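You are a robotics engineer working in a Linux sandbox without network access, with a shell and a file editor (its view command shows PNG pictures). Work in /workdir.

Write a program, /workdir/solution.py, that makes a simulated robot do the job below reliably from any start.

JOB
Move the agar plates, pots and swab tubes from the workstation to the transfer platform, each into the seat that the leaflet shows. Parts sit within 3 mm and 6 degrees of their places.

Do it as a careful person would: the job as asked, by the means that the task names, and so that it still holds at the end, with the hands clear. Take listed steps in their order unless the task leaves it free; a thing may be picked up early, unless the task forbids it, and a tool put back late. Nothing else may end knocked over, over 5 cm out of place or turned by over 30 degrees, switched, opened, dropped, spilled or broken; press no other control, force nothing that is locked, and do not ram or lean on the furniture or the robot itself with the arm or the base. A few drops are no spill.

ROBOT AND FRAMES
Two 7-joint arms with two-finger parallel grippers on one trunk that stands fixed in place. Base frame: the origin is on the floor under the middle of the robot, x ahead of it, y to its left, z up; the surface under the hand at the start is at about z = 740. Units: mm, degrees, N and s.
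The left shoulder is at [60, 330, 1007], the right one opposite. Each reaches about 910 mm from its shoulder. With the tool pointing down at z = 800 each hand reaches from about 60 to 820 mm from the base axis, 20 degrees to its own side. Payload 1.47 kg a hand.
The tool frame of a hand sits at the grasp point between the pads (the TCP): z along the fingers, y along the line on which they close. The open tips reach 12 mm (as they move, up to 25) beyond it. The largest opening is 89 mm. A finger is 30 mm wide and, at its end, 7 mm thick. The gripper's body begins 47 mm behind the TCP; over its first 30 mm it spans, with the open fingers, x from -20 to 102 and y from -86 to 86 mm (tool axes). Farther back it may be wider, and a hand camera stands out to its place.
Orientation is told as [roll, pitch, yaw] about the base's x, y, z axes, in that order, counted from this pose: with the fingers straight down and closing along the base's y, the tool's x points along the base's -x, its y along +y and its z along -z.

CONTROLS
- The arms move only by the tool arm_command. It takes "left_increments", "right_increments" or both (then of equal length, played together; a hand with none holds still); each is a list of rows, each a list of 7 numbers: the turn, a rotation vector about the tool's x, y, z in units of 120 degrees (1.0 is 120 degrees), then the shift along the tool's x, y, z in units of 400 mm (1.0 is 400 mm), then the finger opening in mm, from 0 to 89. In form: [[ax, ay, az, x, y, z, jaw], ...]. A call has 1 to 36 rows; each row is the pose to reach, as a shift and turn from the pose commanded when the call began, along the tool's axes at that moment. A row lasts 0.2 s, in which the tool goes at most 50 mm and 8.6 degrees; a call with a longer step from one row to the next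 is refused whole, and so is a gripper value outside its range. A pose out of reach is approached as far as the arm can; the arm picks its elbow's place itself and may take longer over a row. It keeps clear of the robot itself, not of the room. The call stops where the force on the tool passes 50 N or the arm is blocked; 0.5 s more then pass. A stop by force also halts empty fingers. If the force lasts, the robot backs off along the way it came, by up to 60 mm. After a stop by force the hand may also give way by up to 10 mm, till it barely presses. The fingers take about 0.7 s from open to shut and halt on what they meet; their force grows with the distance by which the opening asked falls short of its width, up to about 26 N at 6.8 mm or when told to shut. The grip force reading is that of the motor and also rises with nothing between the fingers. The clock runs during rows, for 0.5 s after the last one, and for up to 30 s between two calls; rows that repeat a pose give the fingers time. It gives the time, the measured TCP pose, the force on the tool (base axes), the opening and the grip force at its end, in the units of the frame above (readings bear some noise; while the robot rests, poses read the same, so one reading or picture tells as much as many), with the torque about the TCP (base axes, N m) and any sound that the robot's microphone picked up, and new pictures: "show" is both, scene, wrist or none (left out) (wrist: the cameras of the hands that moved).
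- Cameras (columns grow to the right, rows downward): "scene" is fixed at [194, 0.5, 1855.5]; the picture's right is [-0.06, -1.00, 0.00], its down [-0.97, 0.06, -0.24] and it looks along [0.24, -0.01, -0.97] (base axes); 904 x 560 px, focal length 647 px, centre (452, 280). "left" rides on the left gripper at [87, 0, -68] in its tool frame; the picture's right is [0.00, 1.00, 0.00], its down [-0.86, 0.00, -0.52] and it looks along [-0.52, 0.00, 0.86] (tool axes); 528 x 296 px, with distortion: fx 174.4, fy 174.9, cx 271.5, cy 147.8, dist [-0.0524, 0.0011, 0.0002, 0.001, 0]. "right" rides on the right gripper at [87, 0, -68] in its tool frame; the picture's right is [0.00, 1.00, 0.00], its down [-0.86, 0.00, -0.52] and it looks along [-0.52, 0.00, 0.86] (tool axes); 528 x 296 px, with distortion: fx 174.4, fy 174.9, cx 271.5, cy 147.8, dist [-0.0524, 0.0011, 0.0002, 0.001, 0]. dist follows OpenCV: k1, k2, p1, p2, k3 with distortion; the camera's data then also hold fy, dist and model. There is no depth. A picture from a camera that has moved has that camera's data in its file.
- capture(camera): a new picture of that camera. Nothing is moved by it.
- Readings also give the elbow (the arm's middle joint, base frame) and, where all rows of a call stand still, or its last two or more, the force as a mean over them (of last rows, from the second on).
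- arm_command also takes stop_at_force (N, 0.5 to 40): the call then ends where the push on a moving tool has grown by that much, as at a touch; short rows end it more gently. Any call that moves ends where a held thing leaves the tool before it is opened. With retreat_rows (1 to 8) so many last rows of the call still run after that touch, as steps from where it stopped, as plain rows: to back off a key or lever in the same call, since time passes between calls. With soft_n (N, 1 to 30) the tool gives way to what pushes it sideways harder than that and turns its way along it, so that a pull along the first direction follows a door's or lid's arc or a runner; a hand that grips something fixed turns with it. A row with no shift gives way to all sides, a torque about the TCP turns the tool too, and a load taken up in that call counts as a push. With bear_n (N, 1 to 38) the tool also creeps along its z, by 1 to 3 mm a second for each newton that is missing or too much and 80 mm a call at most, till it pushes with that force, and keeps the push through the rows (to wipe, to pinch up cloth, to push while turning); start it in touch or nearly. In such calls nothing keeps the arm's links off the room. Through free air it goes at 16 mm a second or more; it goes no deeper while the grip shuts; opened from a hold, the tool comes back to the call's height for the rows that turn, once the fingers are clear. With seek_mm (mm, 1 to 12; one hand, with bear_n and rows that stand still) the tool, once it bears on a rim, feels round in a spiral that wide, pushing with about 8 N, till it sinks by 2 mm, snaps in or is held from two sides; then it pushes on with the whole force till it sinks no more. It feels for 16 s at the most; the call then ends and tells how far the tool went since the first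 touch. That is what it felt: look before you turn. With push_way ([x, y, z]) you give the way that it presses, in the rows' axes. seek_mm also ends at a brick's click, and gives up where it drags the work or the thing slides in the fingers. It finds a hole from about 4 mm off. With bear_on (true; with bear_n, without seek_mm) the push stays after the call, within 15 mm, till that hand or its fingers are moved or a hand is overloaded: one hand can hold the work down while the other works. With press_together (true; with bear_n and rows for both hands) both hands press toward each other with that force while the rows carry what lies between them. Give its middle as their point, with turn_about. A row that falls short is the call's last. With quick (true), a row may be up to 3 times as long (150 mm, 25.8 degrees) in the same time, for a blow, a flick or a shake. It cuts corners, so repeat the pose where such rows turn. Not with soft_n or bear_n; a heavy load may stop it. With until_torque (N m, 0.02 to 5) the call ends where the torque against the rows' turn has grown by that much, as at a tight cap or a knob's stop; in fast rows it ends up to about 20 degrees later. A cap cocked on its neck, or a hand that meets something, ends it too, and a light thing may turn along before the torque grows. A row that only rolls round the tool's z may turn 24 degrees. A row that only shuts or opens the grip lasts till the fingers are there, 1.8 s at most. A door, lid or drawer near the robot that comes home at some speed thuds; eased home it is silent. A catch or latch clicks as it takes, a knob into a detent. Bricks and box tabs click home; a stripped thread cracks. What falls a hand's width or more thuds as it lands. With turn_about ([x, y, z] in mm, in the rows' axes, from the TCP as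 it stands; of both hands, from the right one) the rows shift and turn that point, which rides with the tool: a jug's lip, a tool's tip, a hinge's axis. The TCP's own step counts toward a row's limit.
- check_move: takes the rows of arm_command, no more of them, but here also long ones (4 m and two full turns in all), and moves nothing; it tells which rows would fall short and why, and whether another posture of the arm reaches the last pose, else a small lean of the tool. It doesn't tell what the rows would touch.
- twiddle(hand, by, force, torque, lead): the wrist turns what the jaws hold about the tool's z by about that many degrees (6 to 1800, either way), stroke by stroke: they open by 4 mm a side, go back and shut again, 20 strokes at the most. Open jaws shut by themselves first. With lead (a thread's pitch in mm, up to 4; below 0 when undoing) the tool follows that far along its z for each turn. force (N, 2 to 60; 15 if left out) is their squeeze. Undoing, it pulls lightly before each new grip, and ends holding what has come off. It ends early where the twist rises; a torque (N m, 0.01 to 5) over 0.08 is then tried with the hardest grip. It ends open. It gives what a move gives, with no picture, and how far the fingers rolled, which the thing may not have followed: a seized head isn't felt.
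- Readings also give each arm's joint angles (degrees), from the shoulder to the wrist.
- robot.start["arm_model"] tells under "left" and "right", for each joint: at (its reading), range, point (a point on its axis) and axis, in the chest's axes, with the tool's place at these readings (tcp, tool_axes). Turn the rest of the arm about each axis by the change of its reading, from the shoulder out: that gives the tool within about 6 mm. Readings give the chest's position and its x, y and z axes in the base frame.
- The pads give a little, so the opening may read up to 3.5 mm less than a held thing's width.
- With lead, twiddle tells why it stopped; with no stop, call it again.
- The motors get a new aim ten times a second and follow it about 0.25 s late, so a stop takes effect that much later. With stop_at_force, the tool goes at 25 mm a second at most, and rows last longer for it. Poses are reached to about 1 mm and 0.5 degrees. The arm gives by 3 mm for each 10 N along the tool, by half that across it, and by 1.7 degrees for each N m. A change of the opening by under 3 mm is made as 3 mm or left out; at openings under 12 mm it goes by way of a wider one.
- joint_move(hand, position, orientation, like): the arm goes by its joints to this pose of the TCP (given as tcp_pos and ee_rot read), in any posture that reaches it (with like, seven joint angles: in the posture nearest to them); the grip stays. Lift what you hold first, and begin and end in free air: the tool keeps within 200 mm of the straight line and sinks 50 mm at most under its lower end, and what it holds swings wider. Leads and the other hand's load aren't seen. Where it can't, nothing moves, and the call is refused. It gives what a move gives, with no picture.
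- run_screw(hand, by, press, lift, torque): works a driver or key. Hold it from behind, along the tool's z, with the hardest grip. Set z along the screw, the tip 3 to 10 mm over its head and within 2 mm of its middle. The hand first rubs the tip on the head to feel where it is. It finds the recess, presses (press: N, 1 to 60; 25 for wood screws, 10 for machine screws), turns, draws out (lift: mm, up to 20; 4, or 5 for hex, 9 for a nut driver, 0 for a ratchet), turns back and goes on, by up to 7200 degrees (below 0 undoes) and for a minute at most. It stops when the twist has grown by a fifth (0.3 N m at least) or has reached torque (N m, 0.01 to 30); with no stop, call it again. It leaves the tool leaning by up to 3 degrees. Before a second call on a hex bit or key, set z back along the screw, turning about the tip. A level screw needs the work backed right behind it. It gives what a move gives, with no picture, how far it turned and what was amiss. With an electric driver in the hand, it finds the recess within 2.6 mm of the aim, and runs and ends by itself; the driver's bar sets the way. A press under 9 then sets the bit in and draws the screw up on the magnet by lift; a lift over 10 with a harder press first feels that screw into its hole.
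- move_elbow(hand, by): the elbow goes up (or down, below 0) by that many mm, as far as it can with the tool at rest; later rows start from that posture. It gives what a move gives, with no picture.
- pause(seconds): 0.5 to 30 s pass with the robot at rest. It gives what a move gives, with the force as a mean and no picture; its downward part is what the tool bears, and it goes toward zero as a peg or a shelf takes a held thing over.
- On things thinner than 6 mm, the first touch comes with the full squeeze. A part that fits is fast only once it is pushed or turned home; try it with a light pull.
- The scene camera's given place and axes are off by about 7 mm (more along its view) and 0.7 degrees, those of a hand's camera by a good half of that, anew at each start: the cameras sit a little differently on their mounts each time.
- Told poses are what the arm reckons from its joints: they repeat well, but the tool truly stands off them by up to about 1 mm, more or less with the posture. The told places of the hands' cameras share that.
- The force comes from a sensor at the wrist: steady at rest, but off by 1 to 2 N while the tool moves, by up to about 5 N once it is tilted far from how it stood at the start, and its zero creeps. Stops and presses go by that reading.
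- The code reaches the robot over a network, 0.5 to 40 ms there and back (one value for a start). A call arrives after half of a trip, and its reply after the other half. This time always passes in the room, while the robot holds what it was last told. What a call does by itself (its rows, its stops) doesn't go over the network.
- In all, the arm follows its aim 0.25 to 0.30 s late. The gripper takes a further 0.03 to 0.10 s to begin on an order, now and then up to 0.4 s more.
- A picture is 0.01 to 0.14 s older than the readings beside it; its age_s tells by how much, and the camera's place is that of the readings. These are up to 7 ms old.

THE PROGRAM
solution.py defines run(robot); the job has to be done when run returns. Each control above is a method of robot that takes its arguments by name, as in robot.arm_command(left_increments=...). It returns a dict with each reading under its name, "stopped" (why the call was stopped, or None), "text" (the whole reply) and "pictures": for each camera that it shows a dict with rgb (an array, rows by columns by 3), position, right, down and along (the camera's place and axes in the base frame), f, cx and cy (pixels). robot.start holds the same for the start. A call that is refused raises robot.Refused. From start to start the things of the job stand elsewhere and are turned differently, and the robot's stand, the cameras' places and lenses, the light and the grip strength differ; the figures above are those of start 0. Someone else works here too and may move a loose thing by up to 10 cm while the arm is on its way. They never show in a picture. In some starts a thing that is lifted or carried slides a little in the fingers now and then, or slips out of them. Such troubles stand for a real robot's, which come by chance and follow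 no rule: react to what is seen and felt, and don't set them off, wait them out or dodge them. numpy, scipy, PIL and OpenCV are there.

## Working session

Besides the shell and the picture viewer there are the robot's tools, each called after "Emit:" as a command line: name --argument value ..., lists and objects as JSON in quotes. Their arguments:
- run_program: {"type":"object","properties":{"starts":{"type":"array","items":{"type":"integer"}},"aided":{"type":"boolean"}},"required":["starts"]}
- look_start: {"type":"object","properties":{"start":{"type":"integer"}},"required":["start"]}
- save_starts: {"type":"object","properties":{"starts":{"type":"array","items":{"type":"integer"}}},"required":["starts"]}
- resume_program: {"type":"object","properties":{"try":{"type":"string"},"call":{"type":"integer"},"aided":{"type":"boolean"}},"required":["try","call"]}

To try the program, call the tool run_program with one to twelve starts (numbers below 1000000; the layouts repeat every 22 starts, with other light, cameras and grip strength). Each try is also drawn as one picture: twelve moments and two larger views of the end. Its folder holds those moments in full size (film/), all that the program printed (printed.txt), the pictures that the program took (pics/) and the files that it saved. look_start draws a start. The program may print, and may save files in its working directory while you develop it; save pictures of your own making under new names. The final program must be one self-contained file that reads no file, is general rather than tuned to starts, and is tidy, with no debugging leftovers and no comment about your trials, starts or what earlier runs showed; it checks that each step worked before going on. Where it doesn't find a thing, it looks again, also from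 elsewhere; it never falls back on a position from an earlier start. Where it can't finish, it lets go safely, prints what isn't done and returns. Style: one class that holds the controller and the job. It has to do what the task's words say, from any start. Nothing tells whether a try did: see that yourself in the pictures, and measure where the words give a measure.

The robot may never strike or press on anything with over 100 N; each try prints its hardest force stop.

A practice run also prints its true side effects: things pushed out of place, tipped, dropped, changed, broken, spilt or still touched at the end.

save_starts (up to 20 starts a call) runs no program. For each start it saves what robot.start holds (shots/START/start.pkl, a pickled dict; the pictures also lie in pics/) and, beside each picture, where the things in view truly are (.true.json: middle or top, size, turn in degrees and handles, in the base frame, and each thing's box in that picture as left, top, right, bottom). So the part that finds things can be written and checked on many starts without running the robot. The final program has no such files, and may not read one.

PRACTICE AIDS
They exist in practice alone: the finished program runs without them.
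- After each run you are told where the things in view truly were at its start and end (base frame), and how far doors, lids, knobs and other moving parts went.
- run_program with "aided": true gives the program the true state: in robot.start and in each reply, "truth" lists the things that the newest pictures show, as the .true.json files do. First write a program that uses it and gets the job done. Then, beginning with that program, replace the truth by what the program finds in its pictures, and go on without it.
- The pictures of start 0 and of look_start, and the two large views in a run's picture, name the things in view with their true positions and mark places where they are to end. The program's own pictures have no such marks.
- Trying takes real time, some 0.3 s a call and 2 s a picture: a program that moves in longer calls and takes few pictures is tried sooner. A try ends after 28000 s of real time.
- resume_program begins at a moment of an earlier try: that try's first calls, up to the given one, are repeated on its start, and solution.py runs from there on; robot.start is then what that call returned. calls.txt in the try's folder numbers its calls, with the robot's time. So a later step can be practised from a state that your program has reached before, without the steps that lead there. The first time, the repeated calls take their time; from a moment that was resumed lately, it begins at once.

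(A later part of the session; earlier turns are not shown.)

```bash
cd /workdir && sed -n 480,980p src/cell.py
```

```text
        return (view.place + view.axes @ mount[:3],
                view.axes @ Rotation.from_rotvec(mount[3:], degrees=True).as_matrix())

    def project(self, view, points, mount=None):
        """Pixels of points; those well outside the field of view land outside the picture."""
        place, axes = self.camera(view, mount)
        local = (points - place) @ axes
        depth = np.maximum(local[..., 2], 1e-3)
        x, y = local[..., 0] / depth, local[..., 1] / depth
        shrink = np.minimum(1, 2.4 / np.maximum(np.hypot(x, y), 1e-9))
        x, y = x * shrink, y * shrink
        k1, k2, p1, p2, k3 = view.dist
        r2 = x * x + y * y
        gain = 1 + r2 * (k1 + r2 * (k2 + r2 * k3))
        bent = np.stack([x * gain + 2 * p1 * x * y + p2 * (r2 + 2 * x * x),
                         y * gain + 2 * p2 * x * y + p1 * (r2 + 2 * y * y)], -1)
        return bent * view.lens[[0, 1], [0, 1]] + view.lens[:2, 2]

    def rays(self, view, pixels):
        flat = cv2.undistortPoints(np.array(pixels, float).reshape(-1, 1, 2), view.lens, view.dist)
        return self.unit(np.insert(flat[:, 0], 2, 1, axis=1) @ view.camera[1].T)

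    def at_height(self, view, pixels, height):
        place, rays = view.camera[0], self.rays(view, pixels)
        return place + rays * (height - place[2]) / np.minimum(rays[:, 2:], -0.02)

    @staticmethod
    def sample(image, pixels):
        flat = pixels.reshape(-1, pixels.shape[-2], 2).astype(np.float32)
        values = cv2.remap(image, flat, None, cv2.INTER_LINEAR, borderMode=cv2.BORDER_REPLICATE)
        return values.reshape(pixels.shape[:-1] + image.shape[2:])

    def shown(self, view, pixels):
        """Which pixels lie in the picture and clear of the hand."""
        return self.sample(view.free, pixels) > 0.99

    def as_view(self, picture, hand=None):
        axes = np.column_stack([picture["right"], picture["down"], picture["along"]])
        lens = np.array([[picture["f"], 0, picture["cx"]],
                         [0, picture.get("fy", picture["f"]), picture["cy"]], [0, 0, 1]])
        place, axes = np.array(picture["position"], float), Rotation.from_matrix(axes).as_matrix()
        return Record(hand=hand, place=place, axes=axes, camera=(place, axes), lens=lens,
                      dist=np.array(picture.get("dist", np.zeros(5)), float))

    def table_white(self, picture):
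        """The camera's reading for a neutral grey as bright as the table in front of the robot."""
        grid = np.array(list(product(range(300, 480, 12), range(-300, 450, 12), [740])), float)
        x, y = self.project(self.as_view(picture), grid).round().astype(int).T
        height, width = picture["rgb"].shape[:2]
        inside = (x >= 0) & (x < width) & (y >= 0) & (y < 0.55 * height)
        return np.median(picture["rgb"][y[inside], x[inside]], axis=0) / TABLE_TINT

    def look(self, hand):
        picture = self.robot.capture(camera=hand)["pictures"][hand]
        view = self.as_view(picture, hand)
        view.image = cv2.GaussianBlur((picture["rgb"] / self.white[hand]).astype(np.float32),
                                      (0, 0), 0.6)
        view.tool, view.width = self.pose(hand), self.state[hand + "_width"]
        self.prepare(view)
        return view

    def prepare(self, view):
        """Apply the camera's mount to a view and mask the hand in it."""
        hidden = np.zeros(view.image.shape[:2], np.uint8)
        place, axes = view.camera = self.camera(view, self.mount[view.hand])
        for piece in self.hand_pieces(view.width)[:7]:
            points = piece @ view.tool[1].T + view.tool[0]
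            pixels = self.project(view, points[(points - place) @ axes[:, 2] > 12])
            cv2.fillConvexPoly(hidden, cv2.convexHull(pixels.round().astype(np.int32)), 1)
        hidden[[0, -1]] = hidden[:, [0, -1]] = 1
        size = 5 if self.mount[view.hand].any() else 15
        view.free = 1 - cv2.dilate(hidden, np.ones((size, size))).astype(np.float32)
        view.blobs = {}

    @staticmethod
    def chroma(rgb):
        """Hue and strength of colours as complex numbers."""
        rgb = np.asarray(rgb)
        red, green, blue = rgb[..., 0], rgb[..., 1], rgb[..., 2]
        return red - (green + blue) / 2 + 0.866j * (green - blue)

    def blobs(self, view, colour):
        """The patches of one colour, each with how far it extends in every direction."""
        if colour in view.blobs:
            return view.blobs[colour]
        rgb, least, most = COLOURS[colour]
        chroma, value = self.chroma(view.image), view.image.max(2)
        saturation = np.abs(chroma) / (value + 0.04)
        free = view.free.copy()
        if colour == "black":
            closed = cv2.morphologyEx(np.minimum(value, 1), cv2.MORPH_CLOSE, np.ones((41, 41)))
            score, floor = (closed - value) / (closed + 0.04) * free, 0.22
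        else:
            turned = chroma / self.chroma(rgb) * abs(self.chroma(rgb))
            score, floor = turned.real - 1.5 * np.abs(turned.imag), 0.035
            rival = ((saturation > most) & (score > 0.1)).astype(np.uint8)
            free[cv2.dilate(cv2.erode(rival, np.ones((2, 2))), np.ones((7, 7))) > 0] = 0
        score = cv2.GaussianBlur(score.astype(np.float32), (0, 0), 0.5)
        crest = np.maximum(0.5 * cv2.dilate(score, np.ones((5, 5))), floor)
        fine = cv2.resize(score - crest, None, fx=ZOOM, fy=ZOOM, interpolation=cv2.INTER_LINEAR)
        mask = (fine > 0) & (cv2.resize(free, None, fx=ZOOM, fy=ZOOM) > 0.5)
        mask = cv2.morphologyEx(mask.astype(np.uint8), cv2.MORPH_OPEN, np.ones((3, 3)))
        inner = cv2.erode(free, np.ones((3, 3)))
        found = []
        for contour in cv2.findContours(mask, cv2.RETR_EXTERNAL, cv2.CHAIN_APPROX_NONE)[0]:
            area = cv2.contourArea(contour) / ZOOM ** 2
            if area < 10:
                continue
            outline = (contour[:, 0] + 0.5) / ZOOM - 0.5
            along = outline @ RING[:, :2].T
            tips = outline[along.argmax(0)]
            middle = (outline.min(0) + outline.max(0)) / 2
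            core = middle + (tips - middle) * np.array([0.25, 0.5, 0.75])[:, None, None]
            if not least <= np.percentile(self.sample(saturation, core), 70) <= most:
                continue
            valid = self.sample(inner, tips) > 0.99
            if valid.mean() > 0.3:
                found.append(Record(view=view, outline=outline, middle=middle, area=area, valid=valid,
                                    whole=valid.mean(), extent=along.max(0) + 0.25 / ZOOM))
        view.blobs[colour] = found
        return found

    def extent(self, view, points, mount=None):
        return (self.project(view, points, mount) @ RING[:, :2].T).max(0)

    @staticmethod
    def compare(blob, expected):
        """How far a blob is shifted from expected extents, how much larger, and how far off in all."""
        design = np.column_stack([RING[:, :2], np.ones(len(RING))])[blob.valid]
        gaps = (blob.extent - expected)[blob.valid]
        *shift, growth = np.linalg.solve(design.T @ design + np.diag([0.01, 0.01, 2]), design.T @ gaps)
        return np.array(shift), growth, np.abs(gaps - design[:, :2] @ shift).mean()

    def hidden(self, view, points, solids):
        """Which points lie behind one of the solids."""
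        sight = view.camera[0] - points
        steps = np.arange(6, min(400, np.linalg.norm(sight, axis=1).min()), 5)
        probes = (points[:, None] + self.unit(sight)[:, None] * steps[:, None]).reshape(-1, 3)
        blocked = np.zeros(len(probes), bool)
        for solid in solids:
            low = probes[:, 2] < solid.top + 1
            blocked[low] |= self.distance(solid, probes[low]) < 1.5
        return blocked.reshape(len(points), -1).any(1)

    def look_at(self, hand, target, distance, lean, heading):
        """A picture with the tool aimed at the target, or from as near as the arm gets; or None.

        The heading counts from the direction in which the arm stretches.
        """
        self.park(HANDS[hand == "right"])
        axes = self.attitude(lean, self.bearing(hand, target) + heading)
        inward = self.unit((self.arms[hand].shoulder - target) * [1, 1, 0])
        balls, solids = self.hand_balls(WIDE_OPEN), self.obstacles(hand)
        for back, rise in product(range(0, 401, 25), (0, 40)):
            place = target - distance * axes[:, 2] + back * inward + rise * UP
            if (self.posture(hand, place[None], axes[None]).slack[0] > 15
                    and self.clearance(hand, place[None], axes[None], balls, solids) > 18):
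                try:
                    self.cross(hand, place, axes, WIDE_OPEN)
                except Setback:
                    return None
                return self.look(hand)
        return None

    def looks(self, hand, lookouts):
        return [view for view in (self.look_at(hand, *where) for where in lookouts) if view]

    # ---------------------------------------------------------------- platform and leaflet

    @staticmethod
    def polygon(corners, spacing):
        """Points along the sides of a polygon, and the directions of the sides there."""
        corners = np.array(corners, float)
        points, tangents = [], []
        for a, b in zip(corners, np.roll(corners, -1, axis=0)):
            length = np.linalg.norm(b - a)
            shares = np.linspace(0, 1, int(length / spacing) + 3)[1:-1, None]
            points.append(a + (b - a) * shares)
            tangents.append(np.tile((b - a) / length, (len(shares), 1)))
        return np.vstack(points), np.vstack(tangents)

    def platform_outline(self):
        curves = [self.polygon([(x0, y0, z), (x0, y1, z), (x1, y1, z), (x1, y0, z)], 6)
                  for (x0, x1), (y0, y1), (_, z) in (PLATE_ROW, POT_BLOCK, TUBE_BLOCK)]
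        curves += [(RING * kind.bore + [x, y, FLOOR + kind.depth], np.cross(UP, RING))
                   for kind in KINDS for x, y in kind.seats]
        return [np.vstack(column) for column in zip(*curves)]

    def plan_outline(self):
        (x0, x1), (y0, y1), _ = DECK
        rings = [RING * kind.radius + [x, y, 0] for kind in (PLATE, POT) for x, y in kind.seats]
        curves = [self.polygon(self.on_plan(ring[::2]), 99) for ring in rings]
        curves.append(self.polygon(self.on_plan([(x0, y0), (x0, y1), (x1, y1), (x1, y0)]), 4))
        half, length = SHEET_SIZE[0] / 2, SHEET_SIZE[1]
        curves.append(self.polygon(self.on_sheet(np.array([-half, half, half, -half]),
                                                 np.array([3, 3, length, length])), 12))
        return [np.vstack(column) for column in zip(*curves)]

    def edges(self, view, points, tangents, mount, reach):
        """For model points, the strongest edges within reach pixels across their curves."""
        pixels = self.project(view, points, mount)
        normals = self.unit(self.project(view, points + tangents, mount) - pixels)[:, ::-1] * [-1, 1]
        steps = np.arange(-reach - 1, reach + 1.01, 0.25)
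        profile = self.sample(view.image, pixels[:, None] + normals[:, None] * steps[:, None])
        slope, steps = np.linalg.norm(profile[:, 8:] - profile[:, :-8], axis=2), steps[4:-4]
        best = (slope * np.exp(-0.5 * (steps / reach) ** 2)).argmax(1)
        found = pixels + normals * steps[best, None]
        good = ((best > 0) & (best < len(steps) - 1) & (slope.max(1) > 0.08)
                & self.shown(view, pixels) & self.shown(view, found))
        return good, found[good], normals[good]

    def align(self, views, outline, start, prior, spread, reaches):
        """Fit a fixture's place (4 values) and the camera's mount (6) to the edges in the views.

        Gives those values and the number of edge points that agree with them.
        """
        x = np.array(start, float)
        for reach in reaches:
            points, tangents = self.placed(x, outline[0]), outline[1] @ self.turn("z", x[3]).T
            matches = [self.edges(view, points, tangents, x[4:], reach) for view in views]

            def misfit(trial):
                moved = self.placed(trial, outline[0])
                return np.concatenate([
                    ((self.project(view, moved[good], trial[4:]) - found) * normals).sum(1)
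                    for view, (good, found, normals) in zip(views, matches)])

            x = self.solve(misfit, x, prior, spread, reach / 4, 1.5, 3)
        return x, int((np.abs(misfit(x)) < 0.6).sum())

    def spot_platform(self, view):
        """The platform's rough place from its amber block and what lies beside it, or None."""
        spans = np.array(TUBE_BLOCK, float)
        corners, middle = np.array(list(product(*spans))), spans.mean(1)
        dark = [(87, y, POT_BLOCK[2][1]) for y in (-25, 32, 95)]
        light = [(x, y, PLATE_ROW[2][1]) for x in (-30, 30) for y in (-78, 0, 78)]
        options = []
        for blob, yaw in product(self.blobs(view, "amber"), range(-180, 180, 6)):
            if blob.whole < 0.55 or blob.area < 300:
                continue
            centre = self.at_height(view, blob.middle, self.table + middle[2])[0]
            place = np.r_[centre - self.turn("z", yaw) @ middle, yaw]
            expected = self.extent(view, self.placed(place, corners))
            shift, _, misfit = self.compare(blob, expected)
            place[:3] += self.at_height(view, blob.middle + shift, centre[2])[0] - centre
            pixels = self.project(view, self.placed(place, dark + light))
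            values, shown = self.sample(view.image, pixels).mean(1), self.shown(view, pixels)
            expected_dark = np.arange(len(values)) < len(dark)
            agree = np.where(expected_dark, values < 0.55, (values > 0.6) & (values < 1.45))
            if (misfit < 0.16 * expected.mean() and shown[expected_dark].any() and shown.mean() > 0.5
                    and agree[shown].mean() > 0.85):
                options.append((misfit / expected.mean(), place))
        return min(options, key=lambda option: option[0])[1] if options else None

    def calibrate(self, hand, views, settled):
        """Fit the hand camera's mount on the platform, and the platform too unless it is settled."""
        corners = np.array(list(product(*TUBE_BLOCK)), float)
        prior = np.r_[self.platform, np.zeros(6)]
        spread = np.r_[[0] * 4 if settled else [40, 40, 0.7, 10], 6, 6, 8, 0.7, 0.7, 0.7]
        blocks = []
        for view in views:
            expected = self.extent(view, self.placed(prior, corners))
            gaps = [(np.abs(blob.extent - expected)[blob.valid].mean(), i)
                    for i, blob in enumerate(self.blobs(view, "amber")) if blob.whole > 0.4]
            if gaps and min(gaps)[0] < 18:
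                blocks.append(view.blobs["amber"][min(gaps)[1]])
        x = prior
        if blocks:
            def misfit(trial):
                moved = self.placed(trial, corners)
                return np.concatenate([(self.extent(b.view, moved, trial[4:]) - b.extent)[b.valid]
                                       for b in blocks])

            for scale in (8, 3, 1):
                x = self.solve(misfit, x, prior, spread, scale, 2, 3)
        x, agreeing = self.align(views, self.platform_outline(), x, prior, spread, (5, 4, 3, 2, 2))
        if agreeing < 110 * len(views):
            return False
        self.platform, self.table, self.mount[hand] = x[:4], x[2], x[4:]
        for view in views:
            self.prepare(view)
        return True

    def spot_leaflet(self, views):
        """The leaflet's place from the look of its plan, or None."""
        patches = [([(x, y) for x in (66, 108) for y in (-45, -75, -115, -152)], COLOURS["amber"][0]),
                   ([(x, y) for x in (64, 110) for y in (-22, 32, 95, 154)], (0.25, 0.25, 0.25)),
                   ([(x, y) for x in (-30, 30) for y in (-152, -78, 0, 78, 152)], (0.9, 0.9, 0.9)),
                   ([(x, y) for x in (-70, 145) for y in (-150, -75, 0, 75, 150)], (1.5, 1.5, 1.4))]
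        probes = self.on_plan(np.vstack([points for points, _ in patches]))
        pattern = np.vstack([[rgb] * len(points) for points, rgb in patches]).ravel()
        pattern = self.unit(pattern - pattern.mean())
        anchor = self.on_plan(np.mean(TUBE_BLOCK, axis=1))
        guesses = []
        for view in views:
            for blob in self.blobs(view, "amber"):
                centre = self.at_height(view, blob.middle, self.table + anchor[2])[0]
                if blob.valid.all() and self.within(self.platform, centre)[0] > DECK[0][1]:
                    guesses += [np.r_[centre - self.turn("z", yaw) @ anchor, yaw]
                                for yaw in self.platform[3] + np.arange(-30, 31, 2.5)]
        if not guesses:
            return None
        points = np.array([self.placed(guess, probes) for guess in guesses])
        votes = np.zeros(len(guesses))
        for view in views:
            pixels = self.project(view, points)
            seen = self.sample(view.image, pixels).reshape(len(guesses), -1)
            likeness = self.unit(seen - seen.mean(1, keepdims=True)) @ pattern
            votes += np.maximum(likeness - 0.5, 0) * (self.shown(view, pixels).mean(1) > 0.7)
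        if votes.max() < 0.3:
            return None
        return self.fit_leaflet(views, guesses[votes.argmax()])

    def fit_leaflet(self, views, place):
        start = np.r_[place, self.mount[views[0].hand]]
        return self.align(views, self.plan_outline(), start, start, [10, 10, 1, 4] + [0] * 6,
                          (4, 3, 2, 1.5))[0][:4]

    def read_plan(self, views):
        """The parts in loading order, each with its seat, or None if the plan is not legible."""
        parts, platform = [], [self.block(self.platform, spans) for spans in (DECK, TUBE_BLOCK)]
        for kind in KINDS:
            tints = []
            for x, y in kind.seats:
                points = self.placed(self.leaflet,
                                     self.on_plan(RING[::4] * kind.radius * 0.35 + [x, y, 0]))
                readings = []
                for view in views:
                    pixels = self.project(view, points)
                    if (self.shown(view, pixels).all()
                            and not self.hidden(view, points, platform).any()):
                        readings.append((np.linalg.det(np.cov(pixels.T)),
                                         self.sample(view.image, pixels).mean(0)))
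                if not readings:
                    return None
                sizes, colours = zip(*readings)
                tints.append(np.average(colours, axis=0, weights=np.square(sizes)))
            tints = np.array(tints)
            tints = self.unit((tints - tints.mean(0)).ravel())
            matches = []
            for order in permutations(kind.colours):
                palette = np.array([COLOURS[colour][0] for colour in order])
                matches.append((self.unit((palette - palette.mean(0)).ravel()) @ tints, order))
            (second, _), (best, order) = sorted(matches)[-2:]
            if best < 0.8 or 1 - second < 1.5 * (1 - best):
                return None
            parts += [Record(name=f"{colour} {kind.name}", kind=kind, colour=colour, seat=seat,
                             foot=None, axis=UP, steady=False, sights=[], last=None, seated=False,
                             staged=False, shunned=[]) for colour, seat in zip(order[::-1], kind.seats[::-1])]
        return parts

    def spot_swab_box(self, views):
        """A solid round the large pink print of the box of swabs, if there is one."""
        height, best = self.table + SWAB_BOX_HEIGHT, None
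        for view in views:
            outlines = [self.at_height(view, blob.outline, height)
                        for blob in self.blobs(view, "pink")]
            outlines = [o for o in outlines if 90 < np.ptp(o, axis=0).max() < 260]
            if outlines:
                points = np.vstack(outlines)
                span = np.linalg.norm(points.mean(0) - view.place)
                if best is None or span < best[0]:
                    best = span, points
        if best is None:
            return None
        low, high = best[1].min(0), best[1].max(0)
        spans = [(low[0], max(high[0], low[0] + 110)), (low[1] - 5, high[1] + 5), (self.table, height)]
        return self.block(np.zeros(4), spans)

    # ---------------------------------------------------------------- finding the parts

    def mark(self, kind, foot, axis):
        return self.cylinder(foot, axis, kind.mark[0], kind.mark[1:])

    def match(self, view, part, foot, axis):
        """How well, from 0 to 1, the view shows the part in this pose, and by which blob."""
        expected = self.extent(view, self.mark(part.kind, foot, axis))
        size = expected.mean()
        blobs = self.blobs(view, part.colour)
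        if not blobs:
            return 0.0, None
        extents, valid = (np.array(column) for column in zip(*((b.extent, b.valid) for b in blobs)))
        gaps, whole = np.minimum(np.abs(extents - expected) / (1 + 0.25 * size), 2), valid.mean(1)
        merits = (1 - (gaps * valid).mean(1) / whole) * np.minimum(min(1, 0.4 + size / 15), 0.3 + whole)
        return (merits.max(), blobs[merits.argmax()]) if merits.max() > 0 else (0.0, None)

    def fit_part(self, part, blobs, foot, axis, spread, frame=None):
        """The pose that best explains the blobs, and its misfit in pixels.

        The spread tells how far the mark may shift along the frame's axes and turn about them.
        """
        frame = np.eye(3) if frame is None else frame
        middle = np.mean(part.kind.mark[1:])
        points, solids = self.mark(part.kind, foot, axis), self.obstacles(but=[part.name])
        usable = []
        for blob in blobs:
            tips = points[(self.project(blob.view, points) @ RING[:, :2].T).argmax(0)]
            usable.append(blob.valid & ~self.hidden(blob.view, tips, solids))

        def pose(x):
            turned = Rotation.from_rotvec(frame @ x[3:], degrees=True).apply(axis)
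            return foot + frame @ x[:3] + (axis - turned) * middle, turned

        def misfit(x):
            moved = self.mark(part.kind, *pose(x))
            return np.concatenate([(self.extent(blob.view, moved) - blob.extent)[good]
                                   for blob, good in zip(blobs, usable)])

        x = np.zeros(6)
        for scale in (3, 0.8):
            x = self.solve(misfit, x, np.zeros(6), spread, scale, 1.2, 3)
        errors = np.minimum(np.abs(misfit(x)), 3)
        return *pose(x), errors.mean() if len(errors) > 8 else 3.0

    def silhouette(self, view, part, foot, axis):
        """The points on the outline of a part's mark that the view can show, and their normals.

        Gives None if too much of the outline is hidden.
        """
        points = self.mark(part.kind, foot, axis)
        hull = cv2.convexHull(self.project(view, points).astype(np.float32), returnPoints=False)
        if len(hull) < 8:
            return None
        rim, tangents = self.polygon(points[hull.ravel()], part.kind.radius / 5)
        pixels = self.project(view, rim)
        normals = self.unit(self.project(view, rim + tangents) - pixels)[:, ::-1] * [1, -1]
        usable = (self.shown(view, pixels + 3 * normals)
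                  & ~self.hidden(view, rim, self.obstacles(but=[part.name])))
        return (rim[usable], normals[usable]) if usable.mean() > 0.6 else None

    def confirm(self, view, part, foot, axis=UP):
        """The part's exact foot if its outline is seen within a few mm of this pose, else None."""
        silhouette = self.silhouette(view, part, foot, axis)
        if silhouette is None:
            return None
        rim, normals = silhouette
        if part.colour == "black":
            strength = 0.3 * (0.55 - view.image.max(2))
        else:
            tint = self.chroma(COLOURS[part.colour][0])
            strength = (self.chroma(view.image) * abs(tint) / tint).real.astype(np.float32)
        grid = np.arange(-5, 5.1, 0.5)
        shifts = np.array(list(product(grid, grid, [0])))
        pixels = self.project(view, rim + shifts[:, None])
        inside, outside = (self.sample(strength, pixels + side * normals) for side in (-1.3, 1.3))
        steps = inside - outside
        scores = (np.sign(steps) * np.sqrt(np.abs(steps))).mean(1)
        best = scores.argmax()
        core = self.sample(strength, (pixels[best] + pixels[best].mean(0)) / 2)
        if ((steps[best] > 0.008).mean() < 0.85 or np.median(core) < 0.025
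                or np.abs(shifts[best]).max() == grid[-1]):
            return None
        return foot + np.average(shifts, axis=0, weights=np.maximum(scores - 0.97 * scores[best], 0))

    def support(self, points):
        """The height of what lies under points."""
        heights = np.full(np.shape(points)[:-1], self.table)
        fixtures = [(self.rack, MAT)] if self.rack is not None else []
        fixtures += [(self.platform, spans) for spans in (DECK, PLATE_ROW, POT_BLOCK, TUBE_BLOCK)]
        for place, spans in fixtures:
            local, (low, high) = self.within(place, points)[..., :2], np.transpose(spans)
            heights[((local > low[:2]) & (local < high[:2])).all(-1)] = place[2] + high[2]
        for kind in KINDS:
            gaps = np.linalg.norm(local[..., None, :] - np.array(kind.seats), axis=-1).min(-1)
            heights[gaps < kind.bore] = self.table + FLOOR
        return heights

    def guesses(self, part, blob, near):
        """The resting poses in which the part could be that blob."""
        kind, view = part.kind, blob.view
        middle = np.mean(kind.mark[1:])
        rests = [(middle, [UP])] + [(kind.radius, RING[:16:2])] * (kind is not PLATE)
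        for level, (height, axes) in product(self.table + np.array([3, FLOOR + 3, FLOOR + 21]), rests):
            centre = self.at_height(view, blob.middle, level + height)[0]
            size = kind.mark[0] * view.lens[0, 0] / max((centre - view.camera[0]) @ view.camera[1][:, 2], 1)
            if (not 0.5 < blob.area / size ** 2 < 14
                    or not all(low < value < high for value, (low, high) in zip(centre, BENCH))
                    or (near is not None and np.linalg.norm((centre - near)[:2]) > 170)
                    or abs(self.support(centre) - level) > 9):
                continue
            options = []
            for axis in axes:
                expected = self.extent(view, self.mark(kind, centre - axis * middle, axis))
                shift, growth, misfit = self.compare(blob, expected)
                if max(abs(growth), misfit) < 0.6 + 0.25 * expected.mean():
                    options.append((misfit, self.project(view, centre) + shift, axis))
            for _, pixel, axis in sorted(options, key=lambda option: option[0])[:1]:
                yield self.at_height(view, pixel, level + height)[0], axis

    def find(self, part, views, near=None, least=0.45):
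        """The part's likeliest pose in the views, with the blobs that show it, or None."""
        middle = np.mean(part.kind.mark[1:])
        fixtures = self.obstacles(but=[other.name for other in self.parts if not other.seated])
        solids = self.obstacles(but=[part.name])
        if part.seated:
            fixtures = solids
        poses = [] if part.foot is None else [(part.foot + part.axis * middle, part.axis)]
        for view in views:
            for blob in self.blobs(view, part.colour):
                for centre, axis in self.guesses(part, blob, near) if blob.whole > 0.4 else ():
                    if (all(np.linalg.norm(centre - known) > 2 or axis @ way < 0.95
```

```bash
cd /workdir && sed -n 980,1490p src/cell.py
```

```text
                    if (all(np.linalg.norm(centre - known) > 2 or axis @ way < 0.95
                            for known, way in poses)
                            and min(self.distance(solid, centre[None])[0] for solid in solids) > 1
                            and not self.hidden(view, centre[None], fixtures)[0]):
                        poses.append((centre, axis))

        def weigh(foot, axis):
            matches = [self.match(view, part, foot, axis) for view in views]
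            return Record(foot=foot, axis=axis, blobs=[blob for merit, blob in matches if merit > 0.1],
                          merit=sum(merit for merit, _ in matches) * (1 if axis[2] > 0.7 else 0.9))

        best = None
        rough = sorted((weigh(centre - axis * middle, axis) for centre, axis in poses),
                       key=lambda guess: -guess.merit)
        for guess in [g for g in rough if g.axis[2] > 0.7][:2] + [g for g in rough if g.axis[2] <= 0.7][:2]:
            if guess.blobs and guess.merit > 0.5 * rough[0].merit:
                spread = (20, 20, 4, 5, 5, 0) if guess.axis[2] > 0.7 else (20, 20, 3, 0, 0, 15)
                guess = weigh(*self.fit_part(part, guess.blobs, guess.foot, guess.axis, spread)[:2])
                if guess.blobs and guess.merit > (best.merit if best else least):
                    best = guess
        return best

    def body_side(self, part, blobs, centre, axis):
        """The axis of a lying part, turned so that it points from the body to the cap."""
        kind = part.kind
        along = np.linspace(kind.radius + 5, np.mean(kind.mark[1:]) - 4, 12)
        side = np.cross(UP, axis)

        def contrast(view, way):
            spine = centre - np.outer(along, way)
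            lines = spine + np.array([0, 1.6, -1.6])[:, None, None] * kind.radius * side
            pixels = self.project(view, lines)
            inside, left, right = self.sample(view.image, pixels)
            change = np.minimum(np.abs(inside - left).sum(1), np.abs(inside - right).sum(1))
            tan = self.chroma(inside) * np.exp(-1j * np.radians(SPECIMEN_HUE))
            change += 4 * np.maximum(tan.real - 2 * np.abs(tan.imag), 0)
            return (change * self.shown(view, pixels[0])).sum()

        return max((axis, -axis), key=lambda way: sum(contrast(b.view, way) for b in blobs))

    def adopt(self, part, found):
        """Take a finding as the part's pose, together with earlier sights that agree with it."""
        kind, foot, axis = part.kind, found.foot, found.axis
        middle = np.mean(kind.mark[1:])
        still = part.foot is not None and np.linalg.norm(
            (part.foot + part.axis * middle - foot - axis * middle)[:2]) < 6
        blobs = (part.sights if still else []) + found.blobs
        part.sights = blobs = sorted(blobs, key=lambda blob: blob.area)[-4:]
        part.steady = False
        if axis[2] < 0.7:
            foot, axis, _ = self.fit_part(part, blobs, foot, axis, (20, 20, 3, 0, 0, 15))
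            centre = foot + axis * middle
            axis = self.body_side(part, blobs, centre, axis)
            foot = centre - axis * middle
        else:
            base = np.r_[foot[:2] + axis[:2] * middle, 0]
            level = base[2] = self.support(base)
            flat = self.fit_part(part, blobs, base, UP, (20, 20, 0.5, 0, 0, 0))
            foot, axis, misfit = self.fit_part(part, blobs, flat[0], UP, (20, 20, 4, 6, 6, 0))
            inner, outer = (self.support(base + RING * reach) for reach in (5, 0.95 * kind.bore))
            on_edge = inner.min() < level or outer.max() > level
            askew = self.angle(axis, UP) > 10 or abs(foot[2] - level) > 4.5
            if kind is TUBE or not (on_edge or (askew and flat[2] > misfit + 0.3)):
                foot, axis, part.steady = np.r_[flat[0][:2], level], UP, True
        part.foot, part.axis, part.last = foot, axis, foot

    def lose(self, part, place):
        part.foot, part.axis, part.last, part.sights, part.seated = None, UP, place, [], False

    def sits(self, view, part):
        """Whether the view shows the part in its seat; if so, it counts as seated."""
        seat = self.seat(part)
        foot = self.confirm(view, part, seat)
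        if foot is None or np.linalg.norm(foot - seat) > (2.8 if part.kind is PLATE else 4):
            return False
        part.foot, part.axis, part.steady, part.seated, part.last = seat, UP, True, True, seat
        return True

    def follow(self, view, part):
        """Measure a part anew near where it was. Tells whether it was seen."""
        foot = self.confirm(view, part, part.foot, part.axis)
        if foot is None or not part.steady:
            found = self.find(part, [view], part.foot, 0.4)
            if found and (foot is None or np.linalg.norm(found.foot - foot) < 25):
                self.adopt(part, found)
                foot = self.confirm(view, part, part.foot) if part.steady else None
            elif foot is None:
                return False
        if foot is not None:
            part.foot = part.last = foot
        return True

    def follow_others(self, view, target):
        """Notice loose parts near the camera that have been moved. Tells whether any was."""
        moved = False
        for part in self.parts:
            if (part is target or part.foot is None or part.seated
                    or np.linalg.norm(part.foot - view.place) > 350
                    or self.match(view, part, part.foot, part.axis)[1]
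                    or self.confirm(view, part, part.foot, part.axis) is not None):
                continue
            found = self.find(part, [view], part.foot, 0.65)
            if (found and self.confirm(view, part, found.foot, found.axis) is not None
                    and (part.colour != "black" or self.silhouette(view, part, part.foot, part.axis))):
                self.adopt(part, found)
                moved = True
        return moved

    def spot_rack(self, views):
        """The rack's place from the tubes that stand in it and the edges of its mat, or None."""
        feet = [part.foot for part in self.parts
                if part.kind is TUBE and part.foot is not None and part.axis[2] > 0.9]
        if not feet:
            return None
        curves = [self.polygon([(x0, y0, z), (x0, y1, z), (x1, y1, z), (x1, y0, z)], 8)
                  for (x0, x1), (y0, y1), (_, z) in (MAT, RACK)]
        outline = [np.vstack(column) for column in zip(*curves)]
        middle = np.median(feet, axis=0)
        fits = []
        for shift in (0, -0.5, 0.5, -1, 1) if len(feet) < len(TUBE.seats) else (0,):
            start = np.r_[middle[0], middle[1] + shift * RACK_PITCH, self.table, self.platform[3],
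                          self.mount[views[0].hand]]
            fits.append(self.align(views, outline, start, start, [6, 6, 0, 4] + [0] * 6, (4, 3, 2)))
        return max(fits, key=lambda fit: fit[1])[0][:4]

    # ---------------------------------------------------------------- survey

    def bench_lookouts(self, hand, second=False):
        side = 1 if hand == "left" else -1
        stops = ([(380, 380, 0, 270), (620, 380, 15, 235), (800, 200, 25, 180), (640, 20, 10, 120),
                  (380, 60, 0, 90)] if not second else
                 [(330, 220, 0, 40), (560, 200, 0, 50), (760, 400, 20, 140), (880, 80, 35, 200),
                  (500, 500, 0, 300)])
        return [(np.array([x, y * side, self.table]), 230, lean, heading)
                for x, y, lean, heading in stops]

    def find_platform(self):
        for hand, y in product(HANDS, (-230, -30, -380, 200)):
            view = self.look_at(hand, np.array([570, y, self.table]), 270, -15, 330)
            self.platform = self.spot_platform(view) if view else None
            if self.platform is not None:
                self.seater = min(HANDS, key=lambda h: np.linalg.norm(
                    (self.arms[h].shoulder - self.platform[:3])[:2]))
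                return
        raise Setback("the transfer platform was not found")

    def study_platform(self, hand):
        """Calibrate the hand's camera on views from all round the platform."""
        stops = [(10, 0, 190, 0, 320), (30, -70, 130, 0, 270), (10, 0, 200, 15, 180),
                 (30, 70, 130, 0, 90), (10, 0, 150, 0, 40)]
        for extra in (0, 50):
            views = self.looks(hand, [
                (self.placed(self.platform, (x, y, FLOOR)), distance + extra, lean, heading)
                for x, y, distance, lean, heading in stops])
            if len(views) > 2 and self.calibrate(hand, views, settled=hand != self.seater):
                return views
            stops.reverse()
        raise Setback(f"the {hand} camera could not measure the platform")

    def read_leaflet(self, views):
        hand = self.seater
        for y in (-150, 0, 150, None):
            self.leaflet = self.spot_leaflet(views)
            if self.leaflet is not None or y is None:
                break
            views += self.looks(hand, [(self.placed(self.platform, (70, y, FLOOR)), 140, 0, 320)])
        if self.leaflet is None:
            raise Setback("the leaflet was not found")
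        close = []
        for y, distance, heading in ((-130, 55, 270), (60, 55, 80), (-160, 70, 300), (0, 70, 50)):
            target = self.placed(self.leaflet, self.on_plan((-70, y, 0)) - [45, 0, 0])
            target[2] = self.table + TUBE_BLOCK[2][1]
            close += self.looks(hand, [(target, distance, 0, heading)])
            if close:
                self.leaflet = self.fit_leaflet(close, self.leaflet)
                parts = self.read_plan(views + close)
                if parts:
                    return parts
        raise Setback("the leaflet could not be read")

    def collect(self, parts, views):
        for part in reversed(parts):
            found = self.find(part, views, least=1.0)
            if found:
                part.sights = []
                self.adopt(part, found)

    def survey(self):
        self.find_platform()
        views = self.study_platform(self.seater)
        self.parts = self.read_leaflet(views)
        other = HANDS[self.seater == "right"]
        views += self.looks(self.seater, self.bench_lookouts(self.seater)[3:])
        views += self.study_platform(other)
        for second in (False, True):
            views += self.looks(other, self.bench_lookouts(other, second))
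            self.swab_box = self.spot_swab_box(views)
            self.collect([part for part in self.parts if part.kind is TUBE], views)
            self.rack = self.spot_rack([view for view in views if view.hand == other])
            self.collect(self.parts, views)
            if all(part.foot is not None for part in self.parts):
                break
        self.overview = views

    def search(self, part):
        """Look for a part round the place where it last was, then all over the bench."""
        lookouts = []
        if part.last is not None:
            hand = min(HANDS, key=lambda h: np.linalg.norm(self.arms[h].shoulder - part.last))
            target = np.r_[part.last[:2], self.table]
            lookouts += [(hand, (target, 210, lean, heading))
                         for lean, heading in ((15, 180), (0, 280), (0, 80), (0, 325))]
        for second, hand in product((False, True), HANDS):
            lookouts += [(hand, where) for where in self.bench_lookouts(hand, second)]
        views = []
        for hand, where in lookouts:
            views += self.looks(hand, [where])
            if views and self.sits(views[-1], part):
                return
            found = self.find(part, views, least=0.9)
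            if found:
                self.adopt(part, found)
                return
        raise Setback(f"the {part.name} was not found")

    # ---------------------------------------------------------------- planning

    def hold(self, hand, part, lean, rim):
        """How a part sits in the hand at this lean to its axis, with the tips above a rim."""
        kind, lying = part.kind, part.axis[2] < 0.7
        tip = self.fingertip(2 * kind.radius)
        axis = self.turn("y", -lean) @ -UP
        slant = np.radians(lean - 90 * lying)
        sink = kind.radius - 2.5 if lying else kind.grip - rim
        contact = (tip - 12) * UP
        if 12 * np.cos(slant) + 15 * abs(np.sin(slant)) > sink:
            side = -1 if slant < 0 else 1
            back = min(15, 0.35 * sink / max(abs(np.tan(slant)), 1e-6))
            contact = ([-15 * side, 0, tip]
                       + self.turn("y", -np.degrees(slant)) @ [side * back, 0, -sink])
        return Record(hand=hand, part=part, lean=lean, axis=axis, foot=contact - kind.grip * axis)

    def stance(self, load, foot, axis, spin):
        """The tool's pose that has the load in the given pose, spun about its axis."""
        axes = self.frame_along(axis) @ self.attitude(load.lean, spin)
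        return foot - axes @ load.foot, axes

    def best_stance(self, load, foot, axis, solids, plays, shunned=()):
        """The best spin and finger play for a hand that comes straight down, or None."""
        for play in plays:
            best = self.best_spin(load, foot, axis, solids, play, shunned)
            if best:
                return best
        return None

    def best_spin(self, load, foot, axis, solids, play, shunned):
        hand, width = load.hand, 2 * load.part.kind.radius
        spins = np.degrees(np.arctan2(axis[1], axis[0])) + np.arange(0, 360, 10)
        places, axes = map(np.array, zip(*(self.stance(load, foot, axis, spin) for spin in spins)))
        arm = self.posture(hand, places, axes)
        headings = np.array([self.polar(hand, *pose)[5] for pose in zip(places, axes)])
        ease = (np.minimum(arm.slack, 30) / 10 - arm.twist / 25 - np.maximum(arm.flex - 105, 0) / 8
                - np.maximum(np.abs(headings - 180) - 120, 0) / 12)
        for spin in shunned:
            ease -= 4 * (np.abs((spins - spin + 180) % 360 - 180) < 35)
        shut, wide = self.hand_balls(width), self.hand_balls(width + play)
        balls = np.vstack([shut[0], wide[0]]), np.r_[shut[1], wide[1]]
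        best = None
        for i in sorted(np.flatnonzero(arm.ok), key=lambda i: -ease[i]):
            if best and ease[i] + 8 <= best.merit:
                break
            if self.clearance(hand, places[[i]], axes[[i]], balls, solids, 2) < 0.8:
                continue
            column = places[i] + np.outer([6, 20, 45, 90], UP)
            gap = self.clearance(hand, column, axes[[i] * 4], balls, solids, 8)
            if gap > 3 and (best is None or ease[i] + gap > best.merit):
                best = Record(merit=ease[i] + gap, spin=spins[i], play=play)
        return best

    def seat(self, part):
        return self.placed(self.platform, (*part.seat, FLOOR))

    def bare(self, spot):
        """Whether the survey showed plain table round a spot."""
        points = np.vstack([spot + RING * radius for radius in (15, 30, 45, 60)])
        for view in self.overview:
            pixels = self.project(view, points)
            if self.shown(view, pixels).all() and np.linalg.norm(view.place - spot) < 520:
                colours = self.sample(view.image, pixels)
                if np.abs(colours / np.median(colours, axis=0) - 1).max() < 0.3:
                    return True
        return False

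    def staging_spots(self, part):
        """Free spots on the table in reach of both arms, the roomiest first."""
        solids = self.obstacles(but=[part.name])[1:]
        spots = np.array([(x, y, self.table) for x, y in STAGING])
        room = np.min([self.distance(solid, spots + 3 * UP) for solid in solids], axis=0)
        merit = np.minimum(room, 110) - 0.1 * np.linalg.norm(spots[:, :2] - [450, -30], axis=1)
        return [spots[i] for i in np.argsort(-merit) if room[i] > 55 and self.bare(spots[i])][:3]

    def goals(self, part, stage):
        """The moves to consider for a part, best first: hand, lean, goal's foot and axis, seated."""
        kind, lying = part.kind, part.axis[2] < 0.7
        leans = (60, 68) if lying else (0, 15, 25, 35, 45, 55, 62)
        direct = [(self.seater, lean, self.seat(part), UP, True) for lean in leans
                  if (part.steady or kind is TUBE) and not stage]
        gentle = [move for move in direct if move[1] <= kind.lean or lying]
        yield from gentle
        spots = self.staging_spots(part)
        if kind is not TUBE and (stage or not part.steady or not part.staged):
            for lean, hand, spot in product(leans, HANDS, spots):
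                yield hand, lean, spot, UP, False
        yield from direct[len(gentle):]
        if lying:
            for lean, hand, spot in product((90, 75, 60, 110), HANDS, spots):
                axis = self.unit((self.arms[self.seater].shoulder - spot) * [1, 1, 0])
                yield hand, lean, spot + kind.radius * UP - axis * kind.height / 2, axis, False

    def plan(self, part, stage=False):
        """The easiest move that takes the part to its seat or nearer to it, or None."""
        solids, picks = self.obstacles(but=[part.name]), {}
        for hand, lean, foot, axis, seats in self.goals(part, stage):
            in_seat = seats or self.support(part.foot) > self.table + FLOOR - 1
            load = self.hold(hand, part, lean, 6 if in_seat or not part.steady else 4)
            key = hand, lean, in_seat
            if key not in picks:
                picks[key] = self.best_stance(load, part.foot, part.axis, solids, (18, 9), part.shunned)
            if picks[key] and self.best_stance(load, foot, axis, solids, (8,)):
                return Record(load=load, pick=picks[key], foot=foot, axis=axis, seats=seats)
        return None

    # ---------------------------------------------------------------- picking and placing

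    def sight(self, hand, part):
        """Look at the part that is to be taken. Tells whether the plan for it still holds."""
        foot, steady, axis = part.foot, part.steady, part.axis
        view = self.look(hand)
        if not self.follow(view, part):
            self.lose(part, foot)
            raise Setback(f"the {part.name} is not where it was")
        return (not self.follow_others(view, part) and part.steady == steady
                and np.linalg.norm(part.foot - foot) < 8 and self.angle(part.axis, axis) < 15)

    def grasp_pose(self, load, axes):
        """The pose for taking the part as it now lies, with the tool's axes nearest to these."""
        part = load.part
        closing = self.frame_along(part.axis).T @ axes[:, 1]
        return self.stance(load, part.foot, part.axis, np.degrees(np.arctan2(-closing[0], closing[1])))

    def pick(self, load, stance):
        """Take the part. Tells whether it was taken, which it is not if things have moved."""
        hand, part, width = load.hand, load.part, 2 * load.part.kind.radius
        place, axes = self.stance(load, part.foot, part.axis, stance.spin)
        self.travel(hand, place + 85 * UP, axes, width + stance.play)
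        for height in (36, 0):
            if not self.sight(hand, part):
                return False
            place, axes = self.grasp_pose(load, axes)
            if self.lower(hand, place + height * UP, axes):
                self.slide(hand, np.r_[self.pose(hand)[0][:2], place[2] + 85])
                raise Setback(f"the fingers met something beside the {part.name}")
        self.set_jaw(hand, 0)
        if abs(self.state[hand + "_width"] - width + 1) > 3.5:
            self.set_jaw(hand, width + stance.play)
            self.slide(hand, place + 85 * UP, step=15)
            raise Setback(f"the fingers did not close on the {part.name}")
        place, axes = self.pose(hand)
        contact = (part.foot + part.axis * part.kind.grip - place) @ axes * [1, 0, 1]
        load.foot = contact - load.axis * part.kind.grip
        self.load, part.seated = load, False
        self.slide(hand, place + 36 * UP, step=12)
        return True

    def insert(self, place, axes, depth):
        """Lower the load to a pose in a bore of this depth. Tells whether it went in."""
        hand = self.load.hand
        press = dict(bear_n=5, push_way=(-UP @ axes).tolist())
        for spiral in (5, 8, 12):
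            if not self.lower(hand, place - 6 * UP, axes):
                return False
            short = self.pose(hand)[0][2] - place[2]
            if short < 1.8 or not depth:
                return short < 15
            if short < depth - 4:
                self.slide(hand, self.pose(hand)[0], settle=8, **press)
                return True
            self.slide(hand, self.pose(hand)[0], seek_mm=spiral, **press)
            if self.pose(hand)[0][2] - place[2] < max(depth - 4, 12):
                return True
            self.slide(hand, self.pose(hand)[0] + 10 * UP, step=10)
        return False

    def put(self, foot, axis):
        """Carry the load to a pose, lower it there by feel and let go."""
        load = self.load
        hand, part = load.hand, load.part
        stance = self.best_stance(load, foot, axis, self.obstacles(), (14, 8))
        if stance is None:
            raise Setback(f"there is no room to set the {part.name} down")
        in_bore = axis[2] > 0.7 and (part.kind is TUBE or np.linalg.norm(foot - self.seat(part)) < 1)
        depth = part.kind.depth if in_bore else 0
        place, axes = self.stance(load, foot, axis, stance.spin)
        self.travel(hand, place + (depth + 22) * UP, axes)
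        if not self.insert(place, axes, depth):
            raise Setback(f"the {part.name} did not go down where it should")
        self.release(stance.play)
        part.foot, part.axis, part.steady = foot, axis, axis[2] > 0.99

    def release(self, play):
        load, self.load = self.load, None
        place = self.pose(load.hand)[0]
        self.lose(load.part, place)
        self.set_jaw(load.hand, 2 * load.part.kind.radius + play)
        self.slide(load.hand, place + 45 * UP, step=15, settle=1)

    def put_back(self):
        """Free the hand after a setback: the load goes back, or else down where the hand is."""
        load = self.load
        try:
            self.put(load.part.foot, load.part.axis)
        except Setback as setback:
            print(f"Setback: {setback}.")
        if self.load:
            place, axes = self.pose(load.hand)
            try:
                self.lower(load.hand, np.r_[place[:2], self.table], axes)
            except Setback:
                return
            self.release(12)

    # ---------------------------------------------------------------- the job

    def plan_around(self, part):
        """A move that takes a neighbour out of the part's way, or None."""
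        loose = [other for other in self.parts if other is not part and other.foot is not None
                 and not other.seated and np.linalg.norm(other.foot - part.foot) < 200]
        loose.sort(key=lambda other: np.linalg.norm(other.foot - part.foot))
        return next(filter(None, (self.plan(other, stage=True) for other in loose)), None)

    def advance(self, part):
        """Make one move that brings the part to its seat or nearer to it."""
        if part.foot is None:
            self.search(part)
            if part.seated:
                return
        move = self.plan(part) or self.plan_around(part)
        if move is None:
            self.lose(part, part.foot)
            raise Setback(f"no way to take the {part.name} was found")
        hand, part = move.load.hand, move.load.part
        try:
            if not self.pick(move.load, move.pick):
                return
        except Setback:
            part.shunned.append(move.pick.spin)
            raise
        self.put(move.foot, move.axis)
        part.staged = not move.seats
        view = self.look(hand)
        if not (self.sits(view, part) if move.seats else self.follow(view, part)):
            self.lose(part, move.foot)

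    def load_part(self, part):
        for _ in range(MOVES_PER_PART):
            if part.seated:
                return
            try:
                self.advance(part)
            except Setback as setback:
                print(f"Setback: {setback}.")
                if self.load:
                    self.put_back()

    def inspect(self):
        """Look over the platform; a seated part that is no longer seen in its seat is lost."""
        doubtful = [part for part in self.parts if part.seated]
        for x, y, lean, heading in ((20, 0, 0, 325), (40, -80, 0, 270), (40, 80, 0, 90),
                                    (20, 0, 15, 180), (40, -80, 0, 90)):
            if doubtful:
                target = self.placed(self.platform, (x, y, FLOOR))
                for view in self.looks(self.seater, [(target, 150, lean, heading)]):
                    doubtful = [part for part in doubtful if not self.sits(view, part)]
        for part in doubtful:
            self.lose(part, part.foot)

    def run(self):
        try:
            self.survey()
            for _ in range(ROUNDS):
                for part in self.parts:
                    self.load_part(part)
                self.inspect()
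                if all(part.seated for part in self.parts):
                    break
        except Setback as setback:
            print(f"Stopped: {setback}.")
        for hand in HANDS:
            try:
                self.park(hand)
            except Setback as setback:
                print(f"Not done: {setback}.")
        missing = [part.name for part in self.parts if not part.seated]
        if missing or not self.parts:
            print("Not done: not in their seats are " + (", ".join(missing) or "all parts") + ".")
        else:
            print("Done: all parts are in their seats.")


def run(robot):
    Loader(robot).run()
```

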